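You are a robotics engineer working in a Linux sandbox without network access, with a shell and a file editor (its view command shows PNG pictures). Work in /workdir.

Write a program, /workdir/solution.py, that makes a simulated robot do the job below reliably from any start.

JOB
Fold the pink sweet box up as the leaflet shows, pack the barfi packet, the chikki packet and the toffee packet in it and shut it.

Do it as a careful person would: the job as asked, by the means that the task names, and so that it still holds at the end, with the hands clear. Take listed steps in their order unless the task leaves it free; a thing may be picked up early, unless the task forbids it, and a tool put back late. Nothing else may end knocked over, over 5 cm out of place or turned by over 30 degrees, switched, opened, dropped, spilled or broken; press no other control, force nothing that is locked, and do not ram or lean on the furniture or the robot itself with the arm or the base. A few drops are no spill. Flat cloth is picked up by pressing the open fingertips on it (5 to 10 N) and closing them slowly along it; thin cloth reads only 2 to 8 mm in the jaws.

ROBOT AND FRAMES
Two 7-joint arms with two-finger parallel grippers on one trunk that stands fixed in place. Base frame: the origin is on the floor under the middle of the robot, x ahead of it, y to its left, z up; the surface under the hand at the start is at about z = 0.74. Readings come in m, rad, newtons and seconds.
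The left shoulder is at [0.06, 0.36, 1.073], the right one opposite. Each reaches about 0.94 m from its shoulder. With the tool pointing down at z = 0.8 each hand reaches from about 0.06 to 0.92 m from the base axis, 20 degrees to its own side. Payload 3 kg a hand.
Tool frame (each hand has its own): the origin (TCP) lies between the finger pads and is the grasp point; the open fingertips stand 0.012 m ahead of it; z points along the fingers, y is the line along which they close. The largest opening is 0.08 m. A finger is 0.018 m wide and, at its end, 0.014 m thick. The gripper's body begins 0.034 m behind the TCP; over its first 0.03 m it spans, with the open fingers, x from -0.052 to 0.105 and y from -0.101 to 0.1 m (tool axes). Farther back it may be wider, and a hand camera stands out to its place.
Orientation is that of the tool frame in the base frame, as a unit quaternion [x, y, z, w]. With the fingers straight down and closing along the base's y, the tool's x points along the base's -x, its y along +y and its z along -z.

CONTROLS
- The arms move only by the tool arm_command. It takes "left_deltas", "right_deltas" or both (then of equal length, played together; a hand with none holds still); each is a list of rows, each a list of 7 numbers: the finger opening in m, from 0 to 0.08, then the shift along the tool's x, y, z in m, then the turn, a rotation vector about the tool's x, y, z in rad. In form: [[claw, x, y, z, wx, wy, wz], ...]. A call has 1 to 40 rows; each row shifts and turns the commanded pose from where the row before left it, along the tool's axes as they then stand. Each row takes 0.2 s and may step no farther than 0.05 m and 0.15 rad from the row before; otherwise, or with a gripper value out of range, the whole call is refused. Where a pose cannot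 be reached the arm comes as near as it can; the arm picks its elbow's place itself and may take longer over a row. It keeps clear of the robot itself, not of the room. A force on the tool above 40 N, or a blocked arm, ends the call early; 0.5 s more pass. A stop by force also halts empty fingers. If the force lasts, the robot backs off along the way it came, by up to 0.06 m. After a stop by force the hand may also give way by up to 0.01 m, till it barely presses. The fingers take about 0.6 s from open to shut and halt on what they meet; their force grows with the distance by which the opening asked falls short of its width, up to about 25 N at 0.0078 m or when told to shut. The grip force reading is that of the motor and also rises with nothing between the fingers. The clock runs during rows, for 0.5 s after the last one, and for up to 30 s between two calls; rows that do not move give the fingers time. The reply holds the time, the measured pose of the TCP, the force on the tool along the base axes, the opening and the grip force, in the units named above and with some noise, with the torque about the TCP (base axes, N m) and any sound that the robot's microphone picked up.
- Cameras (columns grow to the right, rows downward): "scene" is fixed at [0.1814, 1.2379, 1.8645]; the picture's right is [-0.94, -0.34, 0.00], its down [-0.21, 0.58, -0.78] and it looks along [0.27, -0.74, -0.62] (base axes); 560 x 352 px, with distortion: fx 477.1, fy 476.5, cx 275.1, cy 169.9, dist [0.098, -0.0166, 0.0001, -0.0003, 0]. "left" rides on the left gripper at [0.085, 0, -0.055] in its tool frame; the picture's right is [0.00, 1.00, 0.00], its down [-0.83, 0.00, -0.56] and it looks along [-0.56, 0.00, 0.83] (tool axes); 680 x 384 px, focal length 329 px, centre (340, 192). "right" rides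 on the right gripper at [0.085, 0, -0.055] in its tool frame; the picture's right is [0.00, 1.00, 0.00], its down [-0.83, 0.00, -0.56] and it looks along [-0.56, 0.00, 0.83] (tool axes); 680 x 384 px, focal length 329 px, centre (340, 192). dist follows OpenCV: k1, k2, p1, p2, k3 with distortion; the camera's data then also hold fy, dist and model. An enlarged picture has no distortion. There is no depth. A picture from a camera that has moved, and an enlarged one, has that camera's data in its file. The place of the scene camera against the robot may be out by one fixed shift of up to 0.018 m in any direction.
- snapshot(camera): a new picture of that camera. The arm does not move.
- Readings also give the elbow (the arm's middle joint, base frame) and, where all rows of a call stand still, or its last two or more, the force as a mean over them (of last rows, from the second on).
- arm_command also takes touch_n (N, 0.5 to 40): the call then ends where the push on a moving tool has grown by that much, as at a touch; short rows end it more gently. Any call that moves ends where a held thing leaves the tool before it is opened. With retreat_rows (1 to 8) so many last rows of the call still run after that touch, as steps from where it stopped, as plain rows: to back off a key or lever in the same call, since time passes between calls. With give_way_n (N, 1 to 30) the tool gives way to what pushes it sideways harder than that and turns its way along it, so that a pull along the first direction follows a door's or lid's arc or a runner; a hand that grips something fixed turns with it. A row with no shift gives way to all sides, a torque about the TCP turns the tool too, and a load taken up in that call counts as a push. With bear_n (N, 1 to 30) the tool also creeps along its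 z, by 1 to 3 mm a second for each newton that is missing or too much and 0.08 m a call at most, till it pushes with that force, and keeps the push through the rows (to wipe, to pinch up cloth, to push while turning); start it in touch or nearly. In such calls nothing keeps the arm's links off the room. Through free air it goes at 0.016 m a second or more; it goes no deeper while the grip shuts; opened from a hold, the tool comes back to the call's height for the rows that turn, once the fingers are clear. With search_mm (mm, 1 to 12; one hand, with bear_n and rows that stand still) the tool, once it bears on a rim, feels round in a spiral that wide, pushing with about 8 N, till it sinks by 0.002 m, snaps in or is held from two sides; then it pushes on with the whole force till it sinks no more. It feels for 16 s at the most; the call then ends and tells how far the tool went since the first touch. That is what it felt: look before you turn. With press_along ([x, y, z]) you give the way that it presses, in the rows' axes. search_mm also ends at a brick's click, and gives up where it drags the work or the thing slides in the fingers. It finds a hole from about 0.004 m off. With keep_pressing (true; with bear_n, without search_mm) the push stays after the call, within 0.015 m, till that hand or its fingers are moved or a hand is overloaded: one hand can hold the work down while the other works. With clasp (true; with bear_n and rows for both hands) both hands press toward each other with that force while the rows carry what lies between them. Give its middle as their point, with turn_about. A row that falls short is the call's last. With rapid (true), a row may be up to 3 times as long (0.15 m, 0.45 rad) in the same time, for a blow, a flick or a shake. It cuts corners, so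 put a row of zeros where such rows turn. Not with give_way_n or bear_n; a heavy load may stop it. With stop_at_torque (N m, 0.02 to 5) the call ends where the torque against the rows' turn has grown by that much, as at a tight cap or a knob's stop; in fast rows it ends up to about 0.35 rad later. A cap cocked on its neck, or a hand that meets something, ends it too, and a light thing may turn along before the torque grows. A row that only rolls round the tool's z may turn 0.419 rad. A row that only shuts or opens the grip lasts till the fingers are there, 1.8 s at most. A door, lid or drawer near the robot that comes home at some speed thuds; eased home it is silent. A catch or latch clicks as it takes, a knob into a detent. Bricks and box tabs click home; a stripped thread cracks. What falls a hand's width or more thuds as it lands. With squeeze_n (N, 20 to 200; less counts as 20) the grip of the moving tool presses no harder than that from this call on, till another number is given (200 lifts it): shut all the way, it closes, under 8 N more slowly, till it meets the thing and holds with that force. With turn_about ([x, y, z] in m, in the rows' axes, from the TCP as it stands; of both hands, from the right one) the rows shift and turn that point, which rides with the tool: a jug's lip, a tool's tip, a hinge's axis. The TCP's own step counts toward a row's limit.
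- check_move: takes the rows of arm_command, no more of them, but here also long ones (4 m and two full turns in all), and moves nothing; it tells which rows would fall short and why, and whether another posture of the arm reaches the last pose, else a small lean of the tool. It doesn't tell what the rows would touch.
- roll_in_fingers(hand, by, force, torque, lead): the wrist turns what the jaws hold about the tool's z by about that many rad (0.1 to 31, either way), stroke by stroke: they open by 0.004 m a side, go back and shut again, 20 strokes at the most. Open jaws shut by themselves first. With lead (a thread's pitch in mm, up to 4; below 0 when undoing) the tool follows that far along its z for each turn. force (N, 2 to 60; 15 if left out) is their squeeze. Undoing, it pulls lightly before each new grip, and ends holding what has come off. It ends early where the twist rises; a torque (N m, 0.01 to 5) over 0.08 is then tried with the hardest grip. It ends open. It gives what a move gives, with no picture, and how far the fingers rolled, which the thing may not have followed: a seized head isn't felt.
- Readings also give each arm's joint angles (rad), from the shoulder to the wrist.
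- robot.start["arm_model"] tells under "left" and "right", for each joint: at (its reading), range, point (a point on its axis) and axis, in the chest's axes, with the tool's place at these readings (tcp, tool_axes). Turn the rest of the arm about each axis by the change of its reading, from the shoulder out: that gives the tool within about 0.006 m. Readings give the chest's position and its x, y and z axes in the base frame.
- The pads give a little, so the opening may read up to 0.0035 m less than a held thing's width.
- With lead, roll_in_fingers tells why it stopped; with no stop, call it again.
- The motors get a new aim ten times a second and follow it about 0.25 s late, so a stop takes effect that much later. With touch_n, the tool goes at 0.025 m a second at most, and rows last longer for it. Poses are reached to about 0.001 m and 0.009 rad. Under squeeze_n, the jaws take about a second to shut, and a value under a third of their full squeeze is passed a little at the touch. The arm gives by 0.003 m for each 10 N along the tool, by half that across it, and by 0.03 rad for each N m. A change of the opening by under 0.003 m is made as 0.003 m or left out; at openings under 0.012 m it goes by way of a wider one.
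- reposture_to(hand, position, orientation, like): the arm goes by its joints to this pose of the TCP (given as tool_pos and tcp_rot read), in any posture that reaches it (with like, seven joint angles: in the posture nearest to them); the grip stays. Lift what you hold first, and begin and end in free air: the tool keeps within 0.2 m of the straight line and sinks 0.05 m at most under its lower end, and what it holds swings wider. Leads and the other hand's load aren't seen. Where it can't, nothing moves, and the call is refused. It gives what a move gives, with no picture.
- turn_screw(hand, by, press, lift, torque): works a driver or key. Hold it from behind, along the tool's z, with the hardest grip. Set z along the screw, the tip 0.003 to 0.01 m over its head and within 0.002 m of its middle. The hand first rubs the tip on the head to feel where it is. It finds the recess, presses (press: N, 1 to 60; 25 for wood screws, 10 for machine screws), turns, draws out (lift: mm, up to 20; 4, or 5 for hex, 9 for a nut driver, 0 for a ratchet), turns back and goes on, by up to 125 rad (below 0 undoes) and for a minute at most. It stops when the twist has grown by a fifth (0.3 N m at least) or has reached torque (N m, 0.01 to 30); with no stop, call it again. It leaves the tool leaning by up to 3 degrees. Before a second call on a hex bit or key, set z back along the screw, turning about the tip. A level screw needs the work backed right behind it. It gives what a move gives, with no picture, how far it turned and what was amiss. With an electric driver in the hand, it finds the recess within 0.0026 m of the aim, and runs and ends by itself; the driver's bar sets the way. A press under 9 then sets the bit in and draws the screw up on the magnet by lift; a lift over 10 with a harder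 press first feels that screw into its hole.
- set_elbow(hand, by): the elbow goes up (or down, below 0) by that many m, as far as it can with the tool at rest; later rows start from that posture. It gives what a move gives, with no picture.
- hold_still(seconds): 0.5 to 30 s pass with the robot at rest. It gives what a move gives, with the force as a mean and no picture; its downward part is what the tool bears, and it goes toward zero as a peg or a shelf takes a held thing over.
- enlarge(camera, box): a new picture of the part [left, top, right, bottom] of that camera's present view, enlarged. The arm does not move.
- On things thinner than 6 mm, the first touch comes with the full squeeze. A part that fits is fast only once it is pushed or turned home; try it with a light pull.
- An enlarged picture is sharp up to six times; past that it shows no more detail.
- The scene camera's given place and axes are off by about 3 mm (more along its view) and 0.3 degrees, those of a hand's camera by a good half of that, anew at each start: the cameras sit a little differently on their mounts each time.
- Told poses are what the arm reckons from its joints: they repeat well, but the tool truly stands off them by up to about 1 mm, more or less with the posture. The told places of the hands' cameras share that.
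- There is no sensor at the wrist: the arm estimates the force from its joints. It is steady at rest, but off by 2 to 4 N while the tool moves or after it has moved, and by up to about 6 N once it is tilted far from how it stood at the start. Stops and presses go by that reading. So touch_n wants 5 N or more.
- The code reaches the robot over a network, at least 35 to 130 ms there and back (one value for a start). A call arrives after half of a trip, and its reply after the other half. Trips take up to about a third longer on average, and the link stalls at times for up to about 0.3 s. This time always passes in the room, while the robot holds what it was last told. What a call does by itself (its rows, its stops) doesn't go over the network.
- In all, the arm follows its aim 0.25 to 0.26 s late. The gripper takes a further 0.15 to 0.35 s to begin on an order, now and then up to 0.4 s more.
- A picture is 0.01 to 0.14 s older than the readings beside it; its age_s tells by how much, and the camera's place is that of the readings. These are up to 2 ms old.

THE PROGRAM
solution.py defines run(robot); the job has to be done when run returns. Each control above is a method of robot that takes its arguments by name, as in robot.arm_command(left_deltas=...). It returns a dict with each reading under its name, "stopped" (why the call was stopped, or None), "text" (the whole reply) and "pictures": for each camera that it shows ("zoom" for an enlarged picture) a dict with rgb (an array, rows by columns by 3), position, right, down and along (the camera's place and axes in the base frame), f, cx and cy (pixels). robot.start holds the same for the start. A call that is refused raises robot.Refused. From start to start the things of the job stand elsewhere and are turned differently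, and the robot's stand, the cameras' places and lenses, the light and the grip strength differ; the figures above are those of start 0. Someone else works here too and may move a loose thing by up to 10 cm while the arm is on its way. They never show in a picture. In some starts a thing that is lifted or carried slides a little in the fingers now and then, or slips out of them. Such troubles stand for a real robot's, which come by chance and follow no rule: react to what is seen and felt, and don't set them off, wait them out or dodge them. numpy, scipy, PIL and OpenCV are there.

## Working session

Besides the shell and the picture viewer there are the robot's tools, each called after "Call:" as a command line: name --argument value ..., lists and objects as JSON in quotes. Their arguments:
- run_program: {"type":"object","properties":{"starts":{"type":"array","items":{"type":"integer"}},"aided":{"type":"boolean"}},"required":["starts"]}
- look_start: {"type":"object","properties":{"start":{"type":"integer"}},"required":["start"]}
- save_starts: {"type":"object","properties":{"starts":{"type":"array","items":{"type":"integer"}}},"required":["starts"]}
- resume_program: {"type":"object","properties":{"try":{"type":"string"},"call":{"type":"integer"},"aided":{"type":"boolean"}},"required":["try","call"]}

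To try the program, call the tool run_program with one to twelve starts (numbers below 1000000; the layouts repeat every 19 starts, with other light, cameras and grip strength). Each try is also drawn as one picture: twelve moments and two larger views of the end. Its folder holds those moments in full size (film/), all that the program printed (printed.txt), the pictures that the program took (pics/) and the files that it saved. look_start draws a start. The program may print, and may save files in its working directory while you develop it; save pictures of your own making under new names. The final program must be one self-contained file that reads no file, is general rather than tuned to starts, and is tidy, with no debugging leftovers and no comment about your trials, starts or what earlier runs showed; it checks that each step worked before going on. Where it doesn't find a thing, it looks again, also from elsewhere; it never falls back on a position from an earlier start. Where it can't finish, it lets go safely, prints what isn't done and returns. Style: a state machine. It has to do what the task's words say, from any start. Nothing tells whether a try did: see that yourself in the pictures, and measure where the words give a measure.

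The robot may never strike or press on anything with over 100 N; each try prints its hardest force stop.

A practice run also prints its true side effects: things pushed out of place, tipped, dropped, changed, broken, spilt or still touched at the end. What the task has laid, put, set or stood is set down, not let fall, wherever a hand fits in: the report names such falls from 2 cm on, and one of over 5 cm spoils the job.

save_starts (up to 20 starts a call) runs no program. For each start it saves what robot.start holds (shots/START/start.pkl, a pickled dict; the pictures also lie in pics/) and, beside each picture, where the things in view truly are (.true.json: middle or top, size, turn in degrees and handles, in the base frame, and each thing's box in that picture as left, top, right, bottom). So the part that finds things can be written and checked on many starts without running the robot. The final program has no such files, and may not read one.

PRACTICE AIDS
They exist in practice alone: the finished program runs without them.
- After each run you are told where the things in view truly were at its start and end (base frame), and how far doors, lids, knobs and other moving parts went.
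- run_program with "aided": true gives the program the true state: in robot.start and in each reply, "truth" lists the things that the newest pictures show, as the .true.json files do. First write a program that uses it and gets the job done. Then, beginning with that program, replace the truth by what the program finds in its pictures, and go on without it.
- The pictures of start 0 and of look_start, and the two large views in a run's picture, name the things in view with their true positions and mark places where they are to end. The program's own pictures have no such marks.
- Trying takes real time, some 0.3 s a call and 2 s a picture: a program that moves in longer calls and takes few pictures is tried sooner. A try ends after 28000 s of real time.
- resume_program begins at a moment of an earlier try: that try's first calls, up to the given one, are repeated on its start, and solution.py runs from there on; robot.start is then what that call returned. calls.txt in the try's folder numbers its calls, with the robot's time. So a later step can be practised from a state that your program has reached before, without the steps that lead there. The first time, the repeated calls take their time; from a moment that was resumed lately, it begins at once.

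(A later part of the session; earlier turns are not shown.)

```bash
cd /workdir && cat src/e_job.py; cat src/z_dev.py
```

```text
# ---------------------------------------------------------------- the job

SIDE_PANELS = ("outer wall", "wall top", "inner wall")
LID_SHAPES = [{"lid": lid, "flap": flap} for lid, flap in ((90, 88), (62, 105), (25, 76), (-15, 74), (-60, 71))]
TRIES = 4


class Job:
    """The steps of the job. Each has a check, which looks at the box, and an action."""

    def __init__(self, robot):
        self.robot, self.arms, self.card = robot, Arms(robot), Card()
        self.mounts = {side: np.zeros(6) for side in NAME}
        self.holder, self.grip = None, None
        self.leaflet, self.calibrated = None, False
        self.seated, self.tried = set(), set()

    def steps(self):
        def fold(name, watcher, creases, span, least, action, *args):
            return name, lambda: self.look(watcher, creases, span) >= least, lambda: action(*args)

        yield "find the blank", lambda: self.leaflet is not None, self.survey
        yield "calibrate the cameras", lambda: self.calibrated, self.calibrate
        box = self.arms.box
        roomy = np.linalg.norm(box.to_base((-180, 40, 0))[:2] - LEFT_SHOULDER) > 295
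        side = LEFT if box.yaw < -5 and roomy else RIGHT
        yield fold("lift the front wall", side, ["front"], (0, 100), 6, self.lift_front, side)
        yield fold("fold the front wall", side, ["front"], (0, 100), 70, self.fold_front, side)
        yield fold("raise the back wall", LEFT, ["back"], (0, 100), 37, self.raise_back)
        yield fold("fold the back wall", LEFT, ["back"], (20, 100), 70, self.fold_back)
        for side in (RIGHT, LEFT):
            for ear, action in (("back ear", fold_back_ear), ("front ear", fold_front_ear)):
                crease = f"{NAME[side]} {ear}"
                yield fold(f"fold the {crease}", side, [crease], (-10, 100), 60, self.fold_ear, side, crease, action)
        yield fold("straighten the back wall", LEFT, ["back"], (40, 100), 81, self.straighten_back)
        for side in (LEFT, RIGHT):
            yield f"roll the {NAME[side]} wall", lambda: self.is_rolled(side), lambda: self.roll(side)
        for side in (RIGHT, LEFT):
            crease = f"{NAME[side]} wing"
            yield fold(f"fold the {crease}", side, [crease], (0, 110), 78, self.fold_wing, side)
        yield fold("fold the flap", LEFT, ["flap"], (0, 100), 55, self.fold_flap)
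        for level, packet in enumerate(PACKETS):
            yield (f"pack the {packet.name} packet", lambda: self.is_packed(packet, level),
                   lambda: self.pack(packet, level))
        yield "tuck the flap in", lambda: self.lid_angle() > 50, self.tuck
        yield "press the lid shut", lambda: self.lid_angle() > 87, self.press_shut

    # ---- looking

    def picture(self, side):
        hands = [(*self.arms.measured(s), hand_blocks(self.arms.width(s))) for s in NAME]
        data = self.robot.snapshot(camera=NAME[side])["pictures"][NAME[side]]
        return Picture(data, self.mounts[side], hands)

    def view(self, side, eye, azimuth, pitch):
        """Take a picture from a place in the base frame."""
        box = self.arms.box
        self.arms.travel(side, camera_pose(box.from_base(eye), azimuth - box.yaw, pitch))
        return self.picture(side)

    def park(self, side, *place):
        arms = self.arms
        p, R = arms.aimed(side)
        if side == RIGHT and (arms.box.axes @ R)[1, 0] > 0.3:
            arms.move(side, (p + 60 * (Z - V), facing(180), None))
        arms.travel(side, arms.lookout(side, *place))
        if "meet the other arm" in arms.reply["text"]:
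            arms.nudge(side, 70 * side * V + 20 * Z, step=15)
            arms.travel(side, arms.lookout(side, *place))

    def look(self, side, creases=(), span=None, shapes=({},)):
        """Find the box with this hand's camera; gives the fold of the creases named."""
        if side == self.holder:
            self.let_go()
        for place in ((), (260, 330), (150, 380)):
            self.park(side, *place)
            box, share = self.card.locate(self.arms.box, self.picture(side), creases, span, shapes)
            if share > 0.45:
                self.arms.box = box
                return box.angles[creases[0]] if creases else None
        raise Failed("the box is not to be seen")

    def expect(self, angles):
        self.arms.box = self.arms.box.folded(angles)

    # ---- holding the box

    def let_go(self):
        arms, side, grip = self.arms, self.holder, self.grip
        self.holder = self.grip = None
        if side:
            if grip != "press":
                arms.bear_down(side, 0, rounds=1)
                arms.set_jaws(side, 30)
            arms.rise(side, 180)
            arms.move(side, pose((-50, 180 * side, 210), facing(90 * side, 0, 10 * side)))
            self.park(side)

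    def press(self, side, u, v, R, newtons, opening=80):
        if (self.holder, self.grip) == (side, "press"):
            self.arms.rise(side, 60)
        else:
            self.let_go()
        self.holder, self.grip = side, "press"
        self.arms.press_on(side, u, v, R, newtons, opening)

    def pinch(self, side, v, lean, station, newtons=12, opening=45):
        """Hold the box by its front wall, and slide it to the station."""
        arms, R = self.arms, facing(90 * side, 0, lean * side)
        if (self.holder, self.grip) != (side, v) or arms.width(side) < 1.5:
            self.let_go()
            self.park(side)
            arms.settle(side)
            u = -59 - 50 * cos(arms.box.angles["front"])
            arms.travel(side, pose((-65, 170 * side, 210), R, opening), pose((-62, v * side, 180), R),
                        pose((u, v * side, 110), R))
            self.holder, self.grip = side, "press"
            before = arms.box
            self.look(-side)
            if np.linalg.norm(arms.box.origin - before.origin) > 8:
                raise Failed("the box has been moved")
            touched = arms.move(side, pose((u, v * side, 46), R), step=5, touch_n=6)
            z = arms.where(side)[2] + 2 if touched else 46
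            if z > 58:
                raise Failed("the fingers did not get round the front wall")
            arms.move(side, pose((-55, v * side, z), R, 0))
            self.grip = v
            if not 1.5 < arms.width(side) < 6:
                raise Failed("the front wall is not between the fingers")
            self.expect({"front": 89.5})
        self.slide(pose((-55, v * side, max(47, arms.where(side)[2])), R), *station)
        if newtons:
            arms.bear_down(side, newtons)
        self.look(-side)
        arms.settle(-side)

    def slide(self, grip, x, y):
        """Draw the box back, across, square and forward, which keeps it off the leaflet."""
        arms, side = self.arms, self.holder
        (x0, y0, _), yaw = arms.box.origin, arms.box.yaw
        if max(abs(x - x0), abs(y - y0), 3 * abs(yaw)) > 12:
            for place in ((min(x, x0), y0, yaw), (min(x, x0), y, yaw), (min(x, x0), y, 0), (x, y, 0)):
                arms.box = arms.box.placed(*place)
                arms.move_both({side: [grip], -side: [arms.lookout(-side)]}, step=12, swing=2.3)

    def clear_hands(self):
        """Let go of everything and take both hands out of the way."""
        arms = self.arms
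        arms.carrying = False
        for side in sorted(NAME, key=lambda s: s == self.holder):
            if side == self.holder:
                self.let_go()
            elif arms.where(side)[2] < 220:
                arms.set_jaws(side, min(80, arms.width(side) + 12))
                arms.nudge(side, -70 * arms.aimed(side)[1][:, 2], step=15)
                arms.rise(side, 260)
            self.park(side)

    # ---- the tray

    def survey(self):
        arms = self.arms
        arms.rise(RIGHT, 280)
        for x, y in ((400, 130), (380, 260), (480, 0)):
            picture = self.view(LEFT, (x, y, arms.box.origin[2] + 440), 180, 22)
            middle = pink_middle(picture, arms.box.origin[2])
            if middle is not None:
                box, share = self.card.locate(Box(middle, 0), picture, shift=140, swing=180)
                if share > 0.7:
                    arms.box = box
                    self.leaflet = leaflet_foot(picture, self.card.faces(box, picture), 90, 420)
                    return
        raise Failed("the blank is not to be seen")

    def calibrate(self):
        """Two views of the flat blank from each hand show how the cameras sit on their mounts."""
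        arms, views = self.arms, []
        for side in (LEFT, RIGHT):
            self.park(-side, 330, 260)
            views.append((side, self.view(side, arms.box.origin + (-110, 0, 340), 180, 22)))
            self.park(side)
            views.append((side, self.picture(side)))
        self.park(LEFT)
        box, mounts = self.card.calibrate(self.card.locate(arms.box, views[0][1])[0], views)
        self.calibrated = all(self.card.evidence(box, picture)[1] > 0.75 for _, picture in views)
        if self.calibrated:
            arms.box, self.mounts = box, mounts
        else:
            self.look(LEFT)

    def lift_front(self, side):
        self.press(-side, 60, -50 * side, facing(-90 * side, 0, -15 * side), 27)
        self.look(side)
        lift_edge(self.arms, side, (-HINGE_U, 40 * side), -U, 70.4, facing(90 * side), 10, 80, 45, 0.2)
        self.expect({"front": 13})

    def fold_front(self, side):
        self.press(-side, 135, -55 * side, facing(-90 * side, 0, -15 * side), 25)
        self.look(side)
        push_front_over(self.arms, side)
        self.expect({"front": 83})

    def raise_back(self):
        arms = self.arms
        self.pinch(RIGHT, 62, 18, (min(535, self.leaflet - 322), 180), newtons=0)
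        hook_back_up(arms)
        arms.set_jaws(RIGHT, 30)
        self.grip = "press"
        arms.rise(RIGHT, 110)
        arms.press_on(RIGHT, -26, -70, facing(180, 2, -15), 20, opening=0)
        swing_back_up(arms)
        self.expect({"back": 46, "front": 83})

    def fold_back(self):
        self.let_go()
        self.press(RIGHT, 0, -200, facing(-90), 25)
        self.look(LEFT)
        push_back_over(self.arms)
        self.expect({"back": 82})

    def hold_for(self, side):
        """The other hand holds the tray where this one has room at its side."""
        self.pinch(-side, 62, 18, (585, 265 if side == RIGHT else 180))

    def fold_ear(self, side, crease, action):
        self.hold_for(side)
        action(self.arms, side)
        self.expect({crease: 85, "back": 72})

    def straighten_back(self):
        self.hold_for(LEFT)
        pull_back_upright(self.arms, LEFT)
        self.expect({"back": 85})

    def is_rolled(self, side):
        creases = [f"{NAME[side]} {part}" for part in SIDE_PANELS]
        if self.look(side, creases, (0, 90)) < 80:
            return False
        self.expect(dict.fromkeys(creases + [f"{NAME[side]} {end} ear" for end in ("front", "back")], 90))
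        return side in self.seated

    def roll(self, side):
        arms = self.arms
        self.hold_for(side)
        arms.sounds = ""
        if arms.box.angles[f"{NAME[side]} outer wall"] < 80:
            self.seated.discard(side)
            arms.move(side, pose((0, 270 * side, 170), facing(180), 65))
            raise_side(arms, side)
            crease_wall_top(arms, side)
        else:
            arms.move(side, pose((-10, 180 * side, 150), facing(180), 40), pose((-4, 88 * side, 110), facing(180)))
        seat_wall(arms, side)
        arms.move(side, pose((-10, 180 * side, 150), facing(180)), step=25)
        if "click" in arms.sounds:
            self.seated.add(side)
        self.expect({f"{NAME[side]} {part}": 90 for part in SIDE_PANELS})

    # ---- the lid

    def lid_station(self):
        return np.clip(self.leaflet - 215, 500, 560), 165

    def fold_wing(self, side):
        self.pinch(-side, *((62, 18) if side == RIGHT else (28, 8)), self.lid_station())
        fold_wing(self.arms, side)
        self.expect({f"{NAME[side]} wing": 90})

    def fold_flap(self):
        self.pinch(RIGHT, 28, 8, self.lid_station())
        fold_flap(self.arms)
        self.expect({"lid": -65, "flap": 71})

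    def lid_angle(self):
        self.look(LEFT, shapes=LID_SHAPES)
        return self.arms.box.angles["lid"]

    def tuck(self):
        """The right hand holds the tray only until the lid comes up."""
        arms = self.arms
        self.park(RIGHT)
        if arms.box.angles["lid"] < -45:
            self.pinch(RIGHT, 33, 8, self.lid_station(), opening=26)
        lid = catch_lid(arms)
        if self.holder:
            arms.bear_down(RIGHT, 0, rounds=1)
            arms.set_jaws(RIGHT, 30)
            self.holder = self.grip = None
            arms.rise(RIGHT, 95)
            arms.move(RIGHT, pose((-100, -60, 100), facing(-90, 0, -8)), pose((-100, -220, 180), facing(-90)))
        tuck_flap(arms, lid)

    def press_shut(self):
        if self.arms.box.angles["lid"] > 50:
            press_lid(self.arms)
        else:
            self.tuck()

    # ---- the packets

    def spot(self, packet, picture, middle, reach):
        place, share = packet.fit(picture, packet.guess(picture, middle, reach))
        return place if share > 0.55 else None

    def is_packed(self, packet, level):
        if packet not in self.tried:
            return False
        arms = self.arms
        self.look(LEFT)
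        top = arms.box.to_base((0, 0, 3 + packet.THICK * (level + 1)))
        place = self.spot(packet, self.view(RIGHT, top + (-25, 0, 250), 180, 15), top, 110)
        return place is not None and (np.abs(arms.box.from_base(place[:3])) < (35, 50, 68)).all()

    def find(self, packet):
        """Look over the table for the packet, then measure it from straight above."""
        z = self.arms.box.origin[2] + 25
        for x, y in ((470, -280), (560, -130), (400, -380), (430, -20)):
            place = self.spot(packet, self.view(RIGHT, (x, y, z + 380), 180, 20), (x + 140, y, z), 320)
            if place is not None:
                azimuth = (place[3] - 70) % 180 + 70
                picture = self.view(RIGHT, place[:3] + 240 * Z, azimuth, 12)
                place = self.spot(packet, picture, place[:3], 150)
            if place is not None:
                return place
        raise Failed(f"the {packet.name} packet is not to be seen")

    def pack(self, packet, level):
        """The lowest packet is held by one end with the other hanging down, to reach the floor."""
        arms = self.arms
        self.let_go()
        self.park(RIGHT)
        self.park(LEFT, 260, 230)
        place = self.find(packet)
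        offset, pitch = (42, 15) if level == 0 else (0, 0)
        self.tried.add(packet)
        self.pick(packet, place, offset, pitch)
        self.put(packet, offset, (41, 36, 43)[level])

    def pick(self, packet, place, offset, pitch):
        arms = self.arms
        azimuth = (place[3] - 70) % 180 + 70 - arms.box.yaw
        along = vec(cos(azimuth), sin(azimuth), 0)
        R = tilt(facing(azimuth), -along, pitch)
        p = arms.box.from_base(place[:3]) - offset * along
        arms.travel(RIGHT, pose(p + 110 * Z, R, packet.width + 22), pose(p + 45 * Z, R))
        again, share = packet.fit(self.picture(RIGHT), place)
        if share < 0.4 or np.linalg.norm((again - place)[:2]) > 7:
            raise Failed(f"the {packet.name} packet has been moved")
        arms.move(RIGHT, pose(p + 8 * Z, R), step=15)
        arms.move(RIGHT, pose(p - 28 * Z, R), step=2, touch_n=6)
        if arms.where(RIGHT)[2] > p[2] - 6:
            raise Failed(f"the fingers did not get round the {packet.name} packet")
        arms.nudge(RIGHT, 6.5 * Z)
        arms.set_jaws(RIGHT, 0, squeeze_n=20)
        arms.carrying = True
        arms.rise(RIGHT, 130)
        self.check_grip(packet)

    def check_grip(self, packet):
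        if abs(self.arms.width(RIGHT) - packet.width) > 6:
            raise Failed(f"the {packet.name} packet is not in the fingers")

    def put(self, packet, offset, height):
        arms, R = self.arms, facing(90, -7)
        arms.move(RIGHT, pose((-30, -190, 150), R), step=30)
        self.look(LEFT)
        self.check_grip(packet)
        p = vec(5, -offset, height)
        arms.travel(RIGHT, pose(p - 110 * R[:, 2], R), step=30)
        self.check_grip(packet)
        arms.move(RIGHT, pose(p - 45 * R[:, 2], R), step=12)
        arms.move(RIGHT, pose(p, R), step=4, touch_n=6)
        arms.set_jaws(RIGHT, arms.width(RIGHT) + 6)
        arms.carrying = False
        arms.wait(0.5)
        arms.move(RIGHT, pose(p - 130 * R[:, 2], R), step=20)


def run(robot):
    job = Job(robot)
    steps = job.steps()
    state = "next"
    while state != "end":
        try:
            if state == "next":
                step, tries = next(steps, None), 0
                state = "check" if step else "finish"
            elif state == "check":
                state = "next" if step[1]() else "act"
            elif state == "act":
                tries += 1
                if tries > TRIES:
                    state = "finish"
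                else:
                    step[2]()
                    state = "check"
            elif state == "recover":
                tries += 0.25
                job.clear_hands()
                state = "check" if tries < TRIES + 1 else "finish"
            else:
                state = "end"
                print(f"Not done: {step[0]} and what follows." if step else "The box is packed and shut.")
                job.clear_hands()
        except (Failed, robot.Refused) as trouble:
            print(f"{step[0] if step else 'finish'}: {trouble}")
            if state != "end":
                state = "recover" if tries < TRIES + 1 else "finish"


# ---------------------------------------------------------------- dev hooks
import json, pickle, time, builtins
np.set_printoptions(suppress=True, precision=1, linewidth=200)
LOG = open("log.txt", "w"); REC = []
def log(*a): builtins.print(*a, file=LOG); LOG.flush()
def print(*a): log("!!", *a); builtins.print(*a)
SH = {"front": "F", "back": "B", "lid": "L", "flap": "T"}; TN = {"front wall": "front", "back wall": "back", "lid": "lid", "tuck flap": "flap"}
for _n in NAME.values():
    for _p, _s in (("front ear", "fe"), ("back ear", "be"), ("outer wall", "o"), ("wall top", "t"), ("inner wall", "i"), ("wing", "w")):
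        SH[f"{_n} {_p}"] = _n[0] + _s; TN[f"{_n} {_p}".replace("wing", "lid wing")] = f"{_n} {_p}"
G = dict(calls=0, truth=[], t=0, pics=0)
class Proxy:
    def __init__(s, r): s.r = r; s.start = r.start; s.Refused = r.Refused
    def __getattr__(s, k):
        def f(**kw):
            G["calls"] += 1
            r = getattr(s.r, k)(**kw); G["t"] = r.get("t", G["t"])
            if "truth" in r: G["truth"] = r["truth"]
            if k == "snapshot": G["data"] = r["pictures"][kw["camera"]]
            for ln in r["text"].split("\n"):
                if k not in ("snapshot", "set_elbow") and not ln.startswith(("t:", "left_", "right_", "chest", "left joints", "right joints", "stops so far", "hardest press", "truth")) and "as was asked" not in ln and "elbow" not in ln: log(f"   >> #{G['calls']}", ln[:200])
            if k in ("set_elbow", "reposture_to"): builtins.print(f"#{G['calls']} elbow {kw['hand']}", np.array(G["job"].arms.reply[kw["hand"] + "_elbow"]) * 1000, np.array(r[kw["hand"] + "_elbow"]) * 1000, r[kw["hand"] + "_joint angles"], file=MOV)
            if k == "arm_command":
                a = G["job"].arms; a.reply = r
                builtins.print(f"#{G['calls']} {G['t']:.1f}", *[f"{NAME[s_][0]}{a.where(s_)} F{a.force(s_)} g{a.width(s_):.1f}" for s_ in NAME if NAME[s_] + "_deltas" in kw], "touch" if r["stopped"] else "", " ".join(f"{SH[n]}={v:.1f}" for n, v in sorted(tang().items()) if abs(v) > 1.5), tpose(a.box), "|", *[f"{n_[0]}e{np.array(r[n_ + '_elbow']) * 1000} {np.round(np.degrees(r[n_ + '_joint angles']))}" for n_ in NAME.values()], file=MOV, flush=True)
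            return r
        return f
MOV = open("moves.txt", "w")
def tang(): return {TN[t["name"][15:]]: t["now"] for t in G["truth"] if "now" in t and t["name"][15:] in TN}
def tpose(box):
    T = {TN.get(t["name"][15:], t["name"][15:]): t for t in G["truth"] if t["name"].startswith("pink")}
    A = tang(); ref = Box((0, 0, 0), 0).folded(A); R, t = ref.frames(); names = list(PANELS); a = []; b = []
    for n, th in T.items():
        if n == "": a.append(0); b.append(complex(*th["centre"][:2]))
        elif n in PANELS and "pivot" in th:
            par = PANELS[n][0]; q = par
            while q != "floor" and q in A: q = PANELS[q][0]
            if q != "floor": continue
            p = vec(*PANELS[n][1], 0)
            if "ear" in n: p[0] = -90 if "front" in n else 90
            if "wing" in n: p[0] = 175.8
            w = R[names.index(par)] @ p + t[names.index(par)]; a.append(complex(*w[:2])); b.append(complex(*th["pivot"][:2]))
    if len(a) < 3: return "?"
    a = np.array(a); b = 1000 * np.array(b); r = ((b - b.mean()) * np.conj(a - a.mean())).sum(); r /= abs(r); o = b.mean() - r * a.mean()
    e = box.from_base((o.real, o.imag, 740))
    return f"true{e[:2]} {np.degrees(np.angle(r)) - box.yaw:.1f}"
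def wrap(cls, name, after):
    f = getattr(cls, name)
    def g(self, *a, **k):
        t0 = time.time(); r = f(self, *a, **k); after(self, r, time.time() - t0, *a, **k); return r
    setattr(cls, name, g)
def _pic(job, r, dt, side):
    r.call = G["calls"]; r.side = side
    REC.append(dict(call=G["calls"], side=side, hands=r.hands, mount=job.mounts[side], box=(job.arms.box.origin, job.arms.box.yaw, job.arms.box.angles), truth=G["truth"], cam={k: v for k, v in G["data"].items() if k != "rgb"}))
    pickle.dump(REC, open("rec.pkl", "wb"))
wrap(Job, "picture", _pic)
def _loc(card, r, dt, box, pic, creases=(), span=None, shapes=0, **k):
    b, share = r; A = tang()
    for x in REC:
        if x["call"] == pic.call: x.update(creases=creases, span=span, out=(b.origin, b.yaw, b.angles))
    pickle.dump(REC, open("rec.pkl", "wb"))
    log(f"  look#{pic.call}{NAME[pic.side][0]} {share:.2f} at {b.origin[:2]} {b.yaw:.1f} {tpose(b)}", " ".join(f"{SH[n]}={v:.0f}" + (f"/{A[n]:.0f}" if n in A and abs(A[n] - v) > 2.5 else "") for n, v in b.angles.items() if n in creases or (n in A and abs(A[n] - v) > 2.5) or (n in ("back", "lid") and abs(v) > 5)), f"{dt:.1f}s" if dt > 2.5 else "")
wrap(Card, "locate", _loc)
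wrap(Card, "calibrate", lambda c, r, dt, box, views: log("  calib z", round(r[0].origin[2], 1), tpose(r[0]), *[np.round(m, 2).tolist() for m in r[1].values()], [round(c.evidence(r[0], p)[1], 2) for _, p in views]))
def _fit(p, r, dt, pic, place):
    t = [t for t in G["truth"] if t["name"].startswith(p.name)]
    log(f"  fit#{pic.call} {p.name} {r[1]:.2f} {r[0]}", t and (r[0][:3] - 1000 * np.array(t[0]["centre"]) - (0, 0, 8), round((r[0][3] - t[0]["yaw"] + 90) % 180 - 90, 1), t[0]["tilt"]))
wrap(Packet, "fit", _fit)
_steps = Job.steps
def steps(job):
    global RESUME
    if RESUME: RESUME = min(RESUME, key=lambda r: sum(np.linalg.norm(job.arms.measured(k)[0] - r["aim"][k][0]) for k in NAME) + 100 * abs(r["t"] - job.robot.start["t"]))
    G["job"] = job; skip = RESUME and RESUME["step"]
    if RESUME: G["t"] = job.robot.start["t"]
    if RESUME:
        job.arms.box = Box(*RESUME["box"]); job.mounts = {k: np.array(v) for k, v in RESUME["mounts"].items()}; job.holder, job.grip = RESUME["hold"]
        job.leaflet = RESUME["leaflet"]; job.calibrated = True; job.seated = set(RESUME.get("seated", NAME)); job.arms.opening = RESUME["opening"]; G["calls"] = RESUME["calls"]
        job.arms.aim = {k: (np.array(p), np.array(R)) for k, (p, R) in RESUME["aim"].items()}
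    for step in _steps(job):
        if skip and step[0] != skip: continue
        skip = None
        if step[0] == STOP or (STOP == "next" and step[0] != RESUME["step"]): return
        b = job.arms.box
        builtins.print(repr(dict(t=G["t"], step=step[0], calls=G["calls"], box=(b.origin.tolist(), b.yaw, {k: float(v) for k, v in b.angles.items()}), mounts={k: v.tolist() for k, v in job.mounts.items()}, hold=(job.holder, job.grip), leaflet=job.leaflet and float(job.leaflet), seated=list(job.seated), opening={k: float(v) for k, v in job.arms.opening.items()}, aim={k: (p.tolist(), R.tolist()) for k, (p, R) in job.arms.aim.items()})), file=open("states.txt", "a"))
        log(f"== {step[0]} #{G['calls']} t={G['t']:.0f}"); builtins.print("==", step[0], file=MOV)
        yield step
    log(f"== end #{G['calls']} t={G['t']:.0f}")
Job.steps = steps
_run = run
def run(robot): _run(Proxy(robot))
```

```bash
cd /workdir && ls runs | tail -20; cat dev/mk.py; cat dev/mv.sh; cat dev/ed.py; cat dev/r.py; ls dev
```

```text
039_start9
040_start1
041_start1
041_start13
041_start2
041_start3
041_start4
041_start5
041_start6
041_start9
042_start3
043_start3
044_start3
045_start4
046_start13
046_start2
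046_start3
046_start5
046_start7
046_start9
"""mk.py [final] [stop=NAME] [resume=RUN:STEP]"""
import sys,glob
o=dict(a.split('=',1) if '=' in a else (a,1) for a in sys.argv[1:])
s=''.join(open(f).read() for f in sorted(glob.glob('/workdir/src/[a-y]_*.py')))
if 'final' not in o:
    R='None'
    if 'resume' in o:
        R=[]
        for spec in o['resume'].split(','):
            run,step=spec.split(':')
            R.append([l for l in open(f'/workdir/runs/{run}/states.txt') if step in eval(l,{'inf':1e9})['step']][0].strip().replace('inf','1e9')); print(run,'call',eval(R[-1])['calls'],eval(R[-1])['step'])
        R='['+','.join(R)+']'
    s+=f"\nRESUME = {R}\nSTOP = {o.get('stop')!r}\n"+open('/workdir/src/z_dev.py').read()
if 'extra' in o: s+=open(o['extra']).read()
open('/workdir/solution.py','w').write(s); compile(s,'solution.py','exec')
#!/bin/bash
# mv.sh RUN from to [drop-regex]
sed -n "/== $2/,/== $3/p" /workdir/runs/$1/moves.txt | sed -E "s/ \|.*//; s/ (${4:-XX})=[-0-9]+//g; s/\.[0-9]([] ])/\1/g; s/ +/ /g; s/\[ /[/g" | cut -c1-150
def sub(p,*pairs):
    p='/workdir/src/'+p; s=open(p).read()
    for a,b in pairs:
        assert s.count(a)==1,(p,a,s.count(a)); s=s.replace(a,b)
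    open(p,'w').write(s)
exec(open('/workdir/dev/v.py').read())
import glob
def recs(run):
    R=pickle.load(open(f'/workdir/runs/{run}/rec.pkl','rb'))
    files=[f for f in sorted(glob.glob(f'/workdir/runs/{run}/pics/*.png'),key=lambda f:int(f.split('/')[-1].split('_')[0])) if '/000_' not in f and 'scene' not in f]
    files=files[-len(R):]
    for x,f in zip(R,files): x['file']=f[:-4]
    return R
def picof(x,mount=None):
    d=dict(x['cam']); d['rgb']=cv2.imread(x['file']+'.png')[...,::-1]
    return Picture(d,x['mount'] if mount is None else mount,x['hands']),d['rgb']
def tile(ims,cols,out='/workdir/pics/m.png'):
    while len(ims)%cols: ims.append(ims[0]*0)
    cv2.imwrite(out,np.vstack([np.hstack(ims[r:r+cols]) for r in range(0,len(ims),cols)]))
base.py
c1.py
ed.py
geo.py
lay.py
mk.py
mont.py
mv.sh
p1.py
prim.py
q1.py
q2.py
q3.py
q4.py
q5.py
q6.py
q7.py
q8.py
q9.py
r.py
rl.sh
sim.py
src_046
sw.py
t1.py
t2.py
v.py
x1.py
x_roll.py
```

```bash
cd /workdir && for r in 046_start9 046_start3; do echo "=== $r"; awk '/== fold the back wall/{f=1} /== fold the right front ear/{f=0} f' runs/$r/moves.txt | cut -d'|' -f1 | cut -c1-220; done
```

```text
=== 046_start9
== fold the back wall
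#80 152.8 l[ 12.  198.8 230.3] F[-0.1 -0.2 -0.3] g80.0  B=46.6 F=82.4 true[ 1.3 -1.7] -0.0 
#82 155.9 r[-29.  -67.6 170.3] F[-0.3  1.6  0.8] g0.0  B=46.3 F=82.4 true[ 0.7 -2. ] 0.1 
#83 159.1 r[ -50.6 -179.3  211.2] F[-0.5  1.7  1. ] g0.0   true[ 0.9 -1.8] -0.1 
#84 160.9 r[   6.9 -199.2  231.4] F[0.1 0.1 1.2] g80.0   true[ 1.1 -2. ] 0.2 
#85 163.4 r[   0.8 -201.5   13.3] F[-0.5  0.6  1. ] g80.0  B=46.3 F=82.4 true[ 0.8 -2. ] 0.0 
#86 165.2 r[   0.2 -201.1    3.3] F[0.3 0.7 0.3] g80.0 touch B=46.3 F=82.4 true[ 0.8 -2. ] 0.0 
#87 166.6 r[   0.2 -201.1    2.9] F[-0.8 -5.6 23.5] g80.0  B=46.3 F=82.4 true[ 0.8 -2. ] 0.0 
#88 167.5 r[   0.2 -201.1    3. ] F[ 0.1 -0.2 22. ] g80.0  B=46.3 F=82.4 true[ 0.8 -2. ] 0.0 
#89 168.3 r[   0.2 -201.1    2.9] F[-0.4 -0.5 24.7] g80.0  B=46.3 F=82.4 true[ 0.8 -2. ] 0.0 
#90 169.2 l[ 11.6 199.3 229.8] F[-0.9 -0.8  0.6] g80.0  B=46.3 F=82.4 true[ 0.8 -2. ] 0.0 
#92 173.9 l[263.8  14.5 119.1] F[-0.9 -0.9  0.5] g0.0  B=45.0 F=82.4 true[ 1.5 -1.3] 0.1 
#93 179.0 l[-48.1  14.  186. ] F[-0.  -1.4 -0.3] g0.0  B=116.6 F=82.4 L=6.6 true[ 1.5 -1.3] 0.1 
#94 182.0 l[27.4 15.1 43.6] F[-0.6 -1.9  1. ] g0.0  B=130.7 F=82.4 true[ 1.4 -1.3] 0.1 
#95 185.7 l[16.6 14.6 32.7] F[ 5.8  0.9 19. ] g0.0  B=145.4 F=82.4 lbe=-17.0 rbe=-17.0 true[ 1.1 -1.3] 0.1 
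#97 198.2 l[128.5  14.1 208. ] F[-0.7 -1.4 -1.5] g0.0  B=88.3 F=77.5 lbe=-14.4 rbe=-14.4 true[ 0.7 -1. ] 0.3 
#98 201.2 l[ 64.4 207.5 290.7] F[-0.5 -2.1  0.5] g0.0  B=88.3 F=77.5 lbe=-14.4 rbe=-14.4 true[ 0.8 -1. ] 0.3 
#99 202.9 l[ 11.4 198.5 230. ] F[-0.9 -1.8  0.6] g79.7  B=88.3 F=77.5 lbe=-14.4 rbe=-14.4 true[ 0.8 -1. ] 0.3 
== fold the right back ear
#101 206.7 r[  -2.3 -202.4  168.3] F[ 0.9  0.2 -0.5] g80.0  lbe=-14.4 rbe=-14.4 true[ 0.8 -2.7] 0.0 
#102 207.8 r[ -48.9 -179.4  209.6] F[-0.7  0.3 -0.8] g80.0  lbe=-14.4 rbe=-14.4 true[ 0.8 -2.7] 0.0 
#103 208.8 r[   8.6 -199.7  229.7] F[-0.3 -0.1  1.1] g80.0  lbe=-14.4 rbe=-14.4 true[ 0.8 -2.7] 0.0 
#104 209.7 r[   8.2 -199.5  229.8] F[-0.3 -0.1  1. ] g80.0  lbe=-14.4 rbe=-14.4 true[ 0.8 -2.7] 0.0 
#106 211.3 l[ 12.2 199.2 229.6] F[ 0.3 -0.9  0.2] g79.7  lbe=-14.4 rbe=-14.4 true[ 1.2 -0.7] 0.1 
#107 elbow left [  46.9  211.9 1364.1] [  21.   354.  1396.8] [-0.124, -0.377, 0.016, 2.716, 0.243, 0.833, -1.843]
#108 215.9 l[-69.9  61.4 110.5] F[-0.5 -0.7  0.6] g44.8  B=88.1 F=77.5 lbe=-14.4 rbe=-14.4 true[ 1.  -0.8] -0.0 
#109 216.8 r[   8.1 -200.2  230.1] F[-0.7 -0.3  0.4] g80.0  B=88.1 F=77.5 lbe=-14.4 rbe=-14.4 true[ 1.  -0.8] -0.0 
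#111 220.6 l[-69.4  61.8  46.4] F[-0.4 -1.5  1. ] g44.8  B=88.1 F=77.5 lbe=-14.4 true[ 1.1 -0.8] -0.0 
#112 222.2 l[-54.7  61.7  45.9] F[-0.8 -1.4 -0.3] g2.9  B=85.2 F=90.0 lbe=-14.4 true[-0.8  2.1] -0.0 
#113 223.0 l[-54.7  61.6  47.1] F[-0.9 -0.7 -0.4] g2.9 r[   8.1 -200.   230.1] F[-1.   0.2  1.2] g80.0  B=85.1 F=89.4 lbe=-14.4 true[-0.3  2.1] 0.1 
#114 225.3 l[-55.5  61.8  47.1] F[-0.5 -1.8  0. ] g2.9 r[   8.1 -199.3  230.2] F[ 0.1 -1.9  1.2] g80.0  B=85.0 F=89.4 lbe=-14.4 true[-1.1  2.4] 0.1 
#115 226.1 l[-55.1  61.8  47.2] F[-1.5 -1.9  0.7] g2.9 r[  10.2 -199.6  230.1] F[ 0.3 -1.7  1.2] g80.0  B=84.9 F=89.3 lbe=-14.4 true[-0.5  2.4] 0.4 
#116 229.6 l[-55.6  61.5  47.1] F[-0.2 -0.8  0.2] g2.9 r[   9.2 -199.3  229.8] F[-1.   1.8  0.2] g80.0  B=84.7 F=89.4 lbe=-14.4 true[-1.1  1.9] 0.2 
#117 230.6 l[-55.6  61.8  45.6] F[ 0.5 -0.1  7.6] g2.9  B=84.6 F=90.0 lbe=-14.4 true[-1.7  2.1] 0.1 
#118 231.5 l[-55.4  61.8  45.6] F[-2.4 -1.5 13.4] g2.9  B=84.6 F=90.1 lbe=-14.4 true[-1.5  2.1] 0.1 
#119 232.3 l[-55.6  61.9  45.6] F[-0.1 -1.5 11.3] g2.9  B=84.6 F=89.9 lbe=-14.4 true[-1.7  2.1] 0.1 
#120 233.2 r[   9.5 -200.4  230.1] F[-0.7  1.9 -0.1] g80.0  B=84.6 F=89.8 lbe=-14.4 true[-1.4  2.1] 0.2 
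#122 elbow right [ 219.1 -223.8 1323.9] [ 258.  -275.  1318.3] [0.229, 0.485, 0.473, 1.726, -0.098, 0.876, -0.869]
#123 238.2 r[  42.1 -130.2   42. ] F[ 1.1  0.1 -1.1] g80.0  B=84.5 F=89.8 lbe=-14.4 rbe=-14.4 true[ 1.4 -0.6] -0.0 
#124 239.5 r[  42.  -130.2   42.5] F[ 1.7  0.1 -1.3] g44.2  B=85.5 F=89.9 lbe=-14.4 rbe=-4.7 true[ 0.8 -0.9] -0.2 
#125 241.7 r[  24.5 -126.3   42.7] F[ 2.1  0.1 -0.4] g24.6  B=93.1 F=90.0 lbe=-14.4 rbe=22.8 true[ 0.7 -0.9] -0.4 
#126 244.2 r[  19.4 -101.8   43.6] F[ 0.7 -2.4  0.6] g18.9  B=88.2 F=89.7 lbe=-14.4 rbe=61.7 true[ 1.6 -0.4] 0.2 
#127 245.9 r[ 18.7 -81.   41.2] F[ 0.4 -1.2  0.5] g18.9  B=85.6 F=89.7 lbe=-14.4 rbe=92.1 true[ 1.6 -0.4] 0.2 
#128 249.1 r[ 33.3 -44.5  41. ] F[-0.1  0.4  0. ] g18.9  B=72.9 F=89.7 lbe=-14.4 rbe=148.7 true[ 1.8 -0.3] 0.2 
#130 259.8 r[  -4.6 -174.   100.2] F[-0.7  0.8  1. ] g18.9  B=72.7 F=89.6 lbe=-14.4 rbe=87.3 true[ 1.5 -0.6] 0.0 
#131 262.9 r[ -29.8 -189.   140.2] F[1.1 1.7 1.2] g18.9  B=72.7 F=89.6 lbe=-14.4 rbe=87.3 true[ 1.6 -0.6] 0.1 
#132 264.2 r[   9.8 -199.9  230. ] F[-0.1  0.7 -0.3] g80.0  B=72.7 F=89.6 lbe=-14.4 rbe=87.3 true[ 1.5 -0.6] 0.1 
=== 046_start3
== fold the back wall
#83 147.8 l[ 11.7 199.4 229.3] F[ 1.3 -0.3 -0.2] g80.0  B=46.6 F=82.1 true[ 0.2 -0.5] -0.2 
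#85 150.7 r[-29.1 -68.  171. ] F[ 0.9 -0.2  0.7] g0.0  B=46.3 F=82.1 true[-0.4 -1.8] 0.0 
#86 153.9 r[ -50.5 -179.1  211. ] F[ 0.6  0.5 -0.2] g0.0   true[-0.8 -1.9] 0.2 
#87 155.0 r[   8.2 -199.6  230.9] F[0.2 1.1 0.4] g79.6   true[-0.5 -1.7] -0.1 
#88 157.4 r[   0.3 -200.4   12.2] F[-0.1  0.8  2.1] g79.6  B=46.3 F=82.1 true[-0.5 -1.7] 0.0 
#89 159.1 r[   0.1 -200.2    3.4] F[1.2 0.9 1.5] g79.6 touch B=46.3 F=82.1 true[-0.5 -1.7] 0.0 
#90 160.5 r[   0.3 -200.2    3.1] F[-0.6 -3.9 20.8] g79.6  B=46.3 F=82.1 true[-0.5 -1.7] 0.0 
#91 161.3 r[   0.3 -200.2    3.1] F[-0.7 -2.8 24.6] g79.6  B=46.3 F=82.1 true[-0.5 -1.7] 0.0 
#92 162.1 r[   0.3 -200.2    3.1] F[ 1.  -0.5 23.7] g79.6  B=46.3 F=82.1 true[-0.5 -1.7] 0.0 
#93 162.9 l[ 11.5 199.2 229.4] F[-0.5 -0.5 -1.2] g80.0  B=46.3 F=82.1 true[-0.5 -1.7] 0.0 
#95 168.6 l[264.6  16.3 119.7] F[-0.  -2.5 -0.6] g0.0  B=44.8 F=82.1 true[ 0.6 -0.9] 0.1 
#96 173.7 l[-47.8  14.1 185.7] F[ 0.2 -4.5  0.1] g0.0  B=116.4 F=82.1 L=6.6 true[ 0.7 -0.9] 0.0 
#97 176.7 l[27.3 14.7 43.5] F[ 1.8 -2.3  3.4] g0.0  B=129.9 F=82.1 true[ 1.1 -0.9] -0.0 
#98 180.3 l[16.8 14.4 32.9] F[ 4.7 -0.3 18.9] g0.0  B=144.6 F=82.1 lbe=-15.1 rbe=-15.1 true[ 0.9 -0.8] 0.0 
#100 192.7 l[128.8  15.5 208. ] F[ 1.8 -1.7 -1.3] g0.0  B=87.5 F=79.8 lbe=-12.1 rbe=-12.1 true[ 0.3 -0.8] 0.2 
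#101 195.5 l[ 63.5 207.9 290.2] F[ 1.8 -2.4 -0.4] g0.0  B=87.5 F=79.8 rbe=-12.1 true[ 0.2 -0.8] 0.2 
#102 197.9 l[ 11.3 198.8 229.3] F[ 3.9 -3.   0.5] g79.6  B=87.5 F=79.8 lbe=-12.1 rbe=-12.1 true[ 0.3 -0.8] 0.2 
== fold the right back ear
#104 200.8 r[  -1.6 -201.4  168.7] F[ 1.3  1.2 -0.2] g79.6  lbe=-12.1 rbe=-12.1 true[ 0.8 -1.3] -0.2 
#105 201.8 r[ -49.1 -180.1  210.2] F[ 2.  -0.3  1.7] g79.6  lbe=-12.1 rbe=-12.1 true[ 0.8 -1.3] -0.2 
#106 202.8 r[   8.6 -200.2  230.3] F[-0.1  0.5  1. ] g79.6  lbe=-12.1 rbe=-12.1 ? 
#107 203.6 r[   8.2 -200.   230.1] F[0.  0.1 1.3] g79.6  lbe=-12.1 rbe=-12.1 ? 
#109 205.1 l[ 12.  198.7 229.8] F[ 2.1 -2.  -0.6] g79.6  lbe=-12.1 rbe=-12.1 ? 
#110 207.3 l[-65.9  60.7 110.1] F[-0.1 -3.7 -0.2] g44.5  B=87.4 F=79.8 lbe=-12.1 true[ 0.7 -0.5] 0.0 
#111 208.2 r[   8.3 -199.6  230.3] F[0.2 0.3 1.3] g79.6  B=87.4 F=79.8 lbe=-12.1 true[ 0.7 -0.5] 0.0 
#113 211.8 l[-66.3  60.8  45.6] F[-0.1 -3.1 -0.7] g44.5  B=87.4 F=79.8 lbe=-12.1 true[ 0.5 -0.6] 0.1 
#114 213.2 l[-53.4  60.5  45.6] F[-0.  -3.3 -0.4] g2.9  B=84.1 F=89.7 lbe=-12.1 true[0.7 0.2] 0.2 
#115 214.0 l[-53.3  60.4  46.7] F[-0.  -3.9 -0.2] g2.9 r[   8.1 -199.7  230.4] F[ 0.6 -0.   1.8] g79.6  B=84.0 F=89.1 lbe=-12.1 true[1.1 0.5] 0.2 
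#116 216.2 l[-54.1  60.1  46.6] F[-0.3 -3.3 -2.3] g2.9 r[   8.7 -200.2  229.8] F[ 0.9 -0.4  1.6] g79.6  B=84.0 F=89.1 lbe=-12.1 true[0.8 0.4] 0.2 
#117 217.0 l[-54.   60.5  46.4] F[-0.4 -3.8 -2.1] g2.9 r[  10.3 -200.1  230.2] F[ 0.9 -0.3  1.3] g79.6  B=84.0 F=89.1 lbe=-12.1 true[1.  1.2] 0.7 
#118 219.1 l[-53.6  61.2  46.7] F[ 0.8 -1.8  1. ] g2.9 r[  10.2 -200.   229.7] F[-0.3  0.5  1.6] g79.6  B=83.9 F=89.1 lbe=-12.1 true[1.4 1.5] 0.7 
#119 220.1 l[-53.8  60.3  45.3] F[ 0.5 -3.2  8.8] g2.9  B=83.8 F=89.9 lbe=-12.1 true[0.7 0.6] 0.5 
#120 220.9 l[-53.7  60.3  45.3] F[-0.1 -1.8 11.3] g2.9  B=83.8 F=90.0 lbe=-12.1 true[0.6 0.6] 0.5 
#121 221.7 r[  10.2 -200.1  230.1] F[-0.3  0.5  1.4] g79.6  B=83.8 F=90.0 lbe=-12.1 true[0.8 0.6] 0.6 
#123 elbow right [ 223.  -230.1 1324.2] [ 257.  -275.  1318.9] [0.229, 0.482, 0.475, 1.726, -0.101, 0.88, -0.864]
#124 226.4 r[  42.1 -130.4   41.9] F[ 0.5 -2.3  0.3] g79.6  B=83.7 F=89.9 lbe=-12.1 rbe=-12.1 true[ 1.3 -0.7] 0.1 
#125 227.7 r[  41.7 -130.1   42.2] F[ 1.  -2.6  0.7] g43.7  B=85.1 F=89.9 lbe=-12.1 rbe=-3.5 true[ 0.9 -0.8] -0.1 
#126 229.7 r[  24.8 -126.6   43.4] F[ 2.4 -2.8  1.2] g23.9  B=93.4 F=90.1 lbe=-12.1 rbe=23.3 true[ 0.6 -1.2] -0.3 
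#127 232.1 r[  19.3 -101.9   43.5] F[ 1.6 -1.6  1.8] g21.0  B=88.1 F=89.9 lbe=-12.1 rbe=60.2 true[ 1.2 -0.8] 0.1 
#128 233.7 r[ 18.3 -81.   41.7] F[ 0.3 -1.5  1.8] g21.0  B=85.2 F=89.9 lbe=-12.1 rbe=90.7 true[ 1.2 -0.8] 0.1 
#129 236.7 r[ 34.1 -45.5  41.2] F[-0.7 -1.6  1.2] g21.0  B=72.6 F=90.0 lbe=-12.1 rbe=147.4 true[ 1.6 -0.6] 0.3 
#131 247.2 r[  -5.4 -174.7  100.2] F[1.  1.1 0.9] g21.0  B=70.1 F=90.0 lbe=-12.1 rbe=85.2 true[ 1.1 -1.2] -0.2 
#132 250.3 r[ -29.9 -189.7  139.6] F[2.3 1.3 0.7] g21.0  B=70.1 F=89.7 lbe=-12.1 rbe=85.2 true[ 1.2 -1.2] -0.2 
#133 252.0 r[   8.3 -199.6  230.5] F[ 0.6 -0.7  1.9] g79.8  B=70.1 F=89.7 lbe=-12.1 rbe=85.2 true[ 1.2 -1.1] -0.2 
```

```bash
cd /workdir && sed -n '/== pack the barfi/,$p' runs/046_start2/log.txt | cut -c1-200 | head -40; echo ......; sed -n '/== pack the barfi/,/== tuck/p' runs/046_start7/log.txt | cut -c1-220; ls runs/046_start2/pics | tail -22
```

```text
== pack the barfi packet #399 t=666
  fit#408 barfi 0.96 [ 739.6 -141.8  759.6  172. ] (array([ 2.6,  1.2, -6.4]), np.float64(-0.0), 0)
   >> #409 right hand out of reach, approached as far as the arm can: row 8 (row 8: the arm is stretched; short by 0.007 m and 0.0 rad)
  fit#410 barfi 0.94 [ 738.1 -143.4  760.8  171.9] (array([ 1.1, -0.4, -5.2]), np.float64(-0.1), 0)
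  fit#412 barfi 0.01 [ 738.9 -137.3  760.2  172.9] (array([20.9, 28.7, -5.8]), np.float64(0.9), 0)
!! pack the barfi packet: the barfi packet has been moved
   >> #415 right hand out of reach, approached as far as the arm can: row 2 (row 2: the arm is stretched; short by 0.008 m and 0.0 rad)
   >> #416 right hand out of reach, approached as far as the arm can: row 5 (row 5: the arm is stretched; short by 0.02 m and 0.0 rad)
  look#419l 0.92 at [560.4 164. ] 1.0 true[-1.   0.1] -0.0 B=89 L=-65 
  fit#421 barfi 0.01 [498.7 105.4 764.6  89.7] (array([-219.3,  271.4,   -1.4]), np.float64(-82.3), 0)
  fit#425 barfi 0.99 [ 720.2 -165.5  759.6  172. ] (array([ 2.2,  0.5, -6.4]), np.float64(-0.0), 0)
   >> #426 right hand out of reach, approached as far as the arm can: row 8 (row 8: the arm is stretched; short by 0.017 m and 0.017 rad)
  fit#427 barfi 1.00 [ 718.5 -167.1  761.8  171.9] (array([ 0.5, -1.1, -4.2]), np.float64(-0.1), 0)
  fit#429 barfi 0.81 [ 719.4 -167.5  761.4  172.1] (array([ 1.4, -1.5, -4.6]), np.float64(0.1), 0)
!! pack the barfi packet: the fingers did not get round the barfi packet
   >> #435 right hand out of reach, approached as far as the arm can: row 9 (row 9: the arm is stretched; short by 0.019 m and 0.0 rad)
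  look#438l 0.92 at [560.3 164.1] 1.0 true[-0.8  0.1] -0.0 B=89 L=-65 
  fit#440 barfi 0.00 [498.6 110.2 758.3  90.3] (array([-219.4,  276.2,   -7.7]), np.float64(-81.7), 0)
  fit#444 barfi 1.00 [ 720.1 -165.6  759.4  172. ] (array([ 2.1,  0.4, -6.6]), np.float64(0.0), 0)
   >> #445 right hand out of reach, approached as far as the arm can: row 8 (row 8: the arm is stretched; short by 0.018 m and 0.017 rad)
  fit#446 barfi 0.96 [ 718.5 -167.   761.7  171.9] (array([ 0.5, -1. , -4.3]), np.float64(-0.1), 0)
  fit#448 barfi 0.81 [ 719.2 -167.2  761.5  172. ] (array([ 1.2, -1.2, -4.5]), np.float64(0.0), 0)
!! pack the barfi packet: the fingers did not get round the barfi packet
   >> #454 right hand out of reach, approached as far as the arm can: row 9 (row 9: the arm is stretched; short by 0.019 m and 0.0 rad)
  look#457l 0.92 at [560.2 164.2] 0.9 true[-0.8 -0. ] 0.0 B=89 L=-65 
  fit#459 barfi 0.00 [498.5 109.2 760.9  90.3] (array([-219.5,  275.2,   -5.1]), np.float64(-81.7), 0)
!! Not done: pack the barfi packet and what follows.
   >> #462 right hand out of reach, approached as far as the arm can: row 1 (row 1: the arm is stretched; short by 0.013 m and 0.0 rad)
   >> #463 right hand out of reach, approached as far as the arm can: row 2 (row 2: the arm is stretched; short by 0.017 m and 0.0 rad)
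......
== pack the barfi packet #410 t=671
  fit#419 barfi 1.00 [ 556.5 -308.   762.8   27. ] (array([ 1.5, -0. , -3.2]), np.float64(-0.0), 0)
  fit#421 barfi 1.00 [ 556.2 -307.2  761.7   26.9] (array([ 1.2,  0.8, -4.3]), np.float64(-0.1), 0)
  fit#423 barfi 0.83 [ 557.6 -306.4  761.9   26.9] (array([ 2.6,  1.6, -4.1]), np.float64(-0.1), 0)
  look#431l 0.88 at [557.7 163.8] 0.2 true[-0.  -1.8] 0.1 B=89 L=-63 
  look#439l 0.93 at [557.  163.8] 0.1 true[-0.9 -1.8] -0.0 B=89 L=-64 
  fit#441 barfi 0.93 [566.  160.4 754.2  88.7] (array([ 1. ,  0.4, -4.8]), np.float64(-0.3), 0)
== pack the chikki packet #441 t=720
  fit#445 chikki 1.00 [ 595.5 -384.2  762.7   26.9] (array([ 1.5, -0.2, -3.3]), np.float64(-0.1), 0)
  fit#447 chikki 1.00 [ 595.  -383.   762.2   26.9] (array([ 1. ,  1. , -3.8]), np.float64(-0.1), 0)
  fit#449 chikki 0.98 [ 596.8 -381.8  763.    26.9] (array([ 2.8,  2.2, -3. ]), np.float64(-0.1), 0)
   >> #455 heard: thud
   >> #455 stopped in row 10 (right hand): the held thing left the tool; the commanded pose is now the measured one
!! pack the chikki packet: a move was stopped: stopped in row 10 (right hand): the held thing left the tool; the commanded pose is now the measured one
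  look#463l 0.95 at [556.9 163.5] 0.0 true[-0.9 -1.5] -0.0 B=89 L=-64 
  fit#465 chikki 0.21 [566.7 165.8 776.   88.5] (array([  6.7, 359.8,  15. ]), np.float64(-58.5), 5)
  fit#469 chikki 0.21 [ 555.4 -196.5  764.7  148.6] (array([-4.6, -2.5,  3.7]), np.float64(1.6), 5)
  fit#471 chikki 0.94 [ 561.1 -193.8  759.8  146.8] (array([ 1.1,  0.2, -1.2]), np.float64(-0.2), 5)
  fit#473 chikki 0.61 [ 560.7 -194.5  757.   147.4] (array([ 0.7, -0.5, -4. ]), np.float64(0.4), 5)
  fit#475 chikki 0.77 [ 561.2 -194.6  758.6  147.7] (array([ 1.2, -0.6, -2.4]), np.float64(0.7), 5)
  look#483l 0.96 at [557.  163.6] 0.0 true[-0.9 -1.5] 0.0 B=89 L=-64 
  look#491l 0.92 at [556.9 164.2] 0.1 true[-0.7 -2.2] -0.1 B=89 L=-64 
  fit#493 chikki 0.74 [563.2 164.7 771.5  89.4] (array([ 2.2,  0.7, -3.5]), np.float64(0.4), 0)
== pack the toffee packet #493 t=806
  fit#497 toffee 1.00 [ 633.4 -458.9  763.6   26.9] (array([ 1.4,  1.1, -2.4]), np.float64(-0.1), 0)
  fit#499 toffee 1.00 [ 633.3 -458.8  763.9   26.8] (array([ 1.3,  1.2, -2.1]), np.float64(-0.2), 0)
  fit#501 toffee 1.00 [ 635.  -457.7  763.7   26.9] (array([ 3. ,  2.3, -2.3]), np.float64(-0.1), 0)
   >> #507 heard: thud
   >> #507 stopped in row 4 (right hand): the held thing left the tool; the commanded pose is now the measured one
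!! pack the toffee packet: a move was stopped: stopped in row 4 (right hand): the held thing left the tool; the commanded pose is now the measured one
  look#514l 0.90 at [557.  163.6] 0.0 true[-1.  -1.6] -0.0 B=89 L=-64 
  fit#516 toffee 0.00 [564.9 159.6 791.2  65. ] (array([-52.1, 559.6,  25.2]), np.float64(56.0), 0)
  fit#520 toffee 1.00 [ 618.1 -399.8  763.9    9.1] (array([ 1.1,  0.2, -2.1]), np.float64(0.1), 0)
  fit#522 toffee 1.00 [ 618.4 -399.5  762.8    9.2] (array([ 1.4,  0.5, -3.2]), np.float64(0.2), 0)
  fit#524 toffee 1.00 [ 620.  -399.   763.4    9. ] (array([ 3. ,  1. , -2.6]), np.float64(0.0), 0)
   >> #529 stopped in row 5 (right hand): the held thing left the tool; the commanded pose is now the measured one
!! pack the toffee packet: a move was stopped: stopped in row 5 (right hand): the held thing left the tool; the commanded pose is now the measured one
  look#536l 0.91 at [557.  163.6] 0.0 true[-1.  -1.6] -0.0 B=89 L=-64 
  fit#538 toffee 0.00 [565.1 159.5 791.2  65. ] (array([-52.9, 560.5,  25.2]), np.float64(55.0), 0)
  fit#542 toffee 1.00 [ 618.6 -400.5  764.    10.3] (array([ 0.6,  0.5, -2. ]), np.float64(0.3), 0)
  fit#544 toffee 1.00 [ 618.8 -400.5  763.5   10.2] (array([ 0.8,  0.5, -2.5]), np.float64(0.2), 0)
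  fit#546 toffee 1.00 [ 620.5 -399.8  763.2   10.1] (array([ 2.5,  1.2, -2.8]), np.float64(0.1), 0)
  look#554l 0.92 at [556.6 163.1] -0.0 true[-0.5 -1.1] 0.1 B=89 L=-64 
  look#562l 0.88 at [556.8 164.1] 0.1 true[-0.6 -2.1] -0.1 B=89 L=-64 
  fit#564 toffee 0.99 [562.8 164.8 788.1  90.3] (array([ 1.8, -0.2, -2.9]), np.float64(0.3), 0)
== tuck the flap in #564 t=925
470_right.json
470_right.png
474_right.json
474_right.png
476_right.json
476_right.png
478_right.json
478_right.png
488_left.json
488_left.png
490_right.json
490_right.png
494_right.json
494_right.png
496_right.json
496_right.png
498_right.json
498_right.png
507_left.json
507_left.png
509_right.json
509_right.png
```

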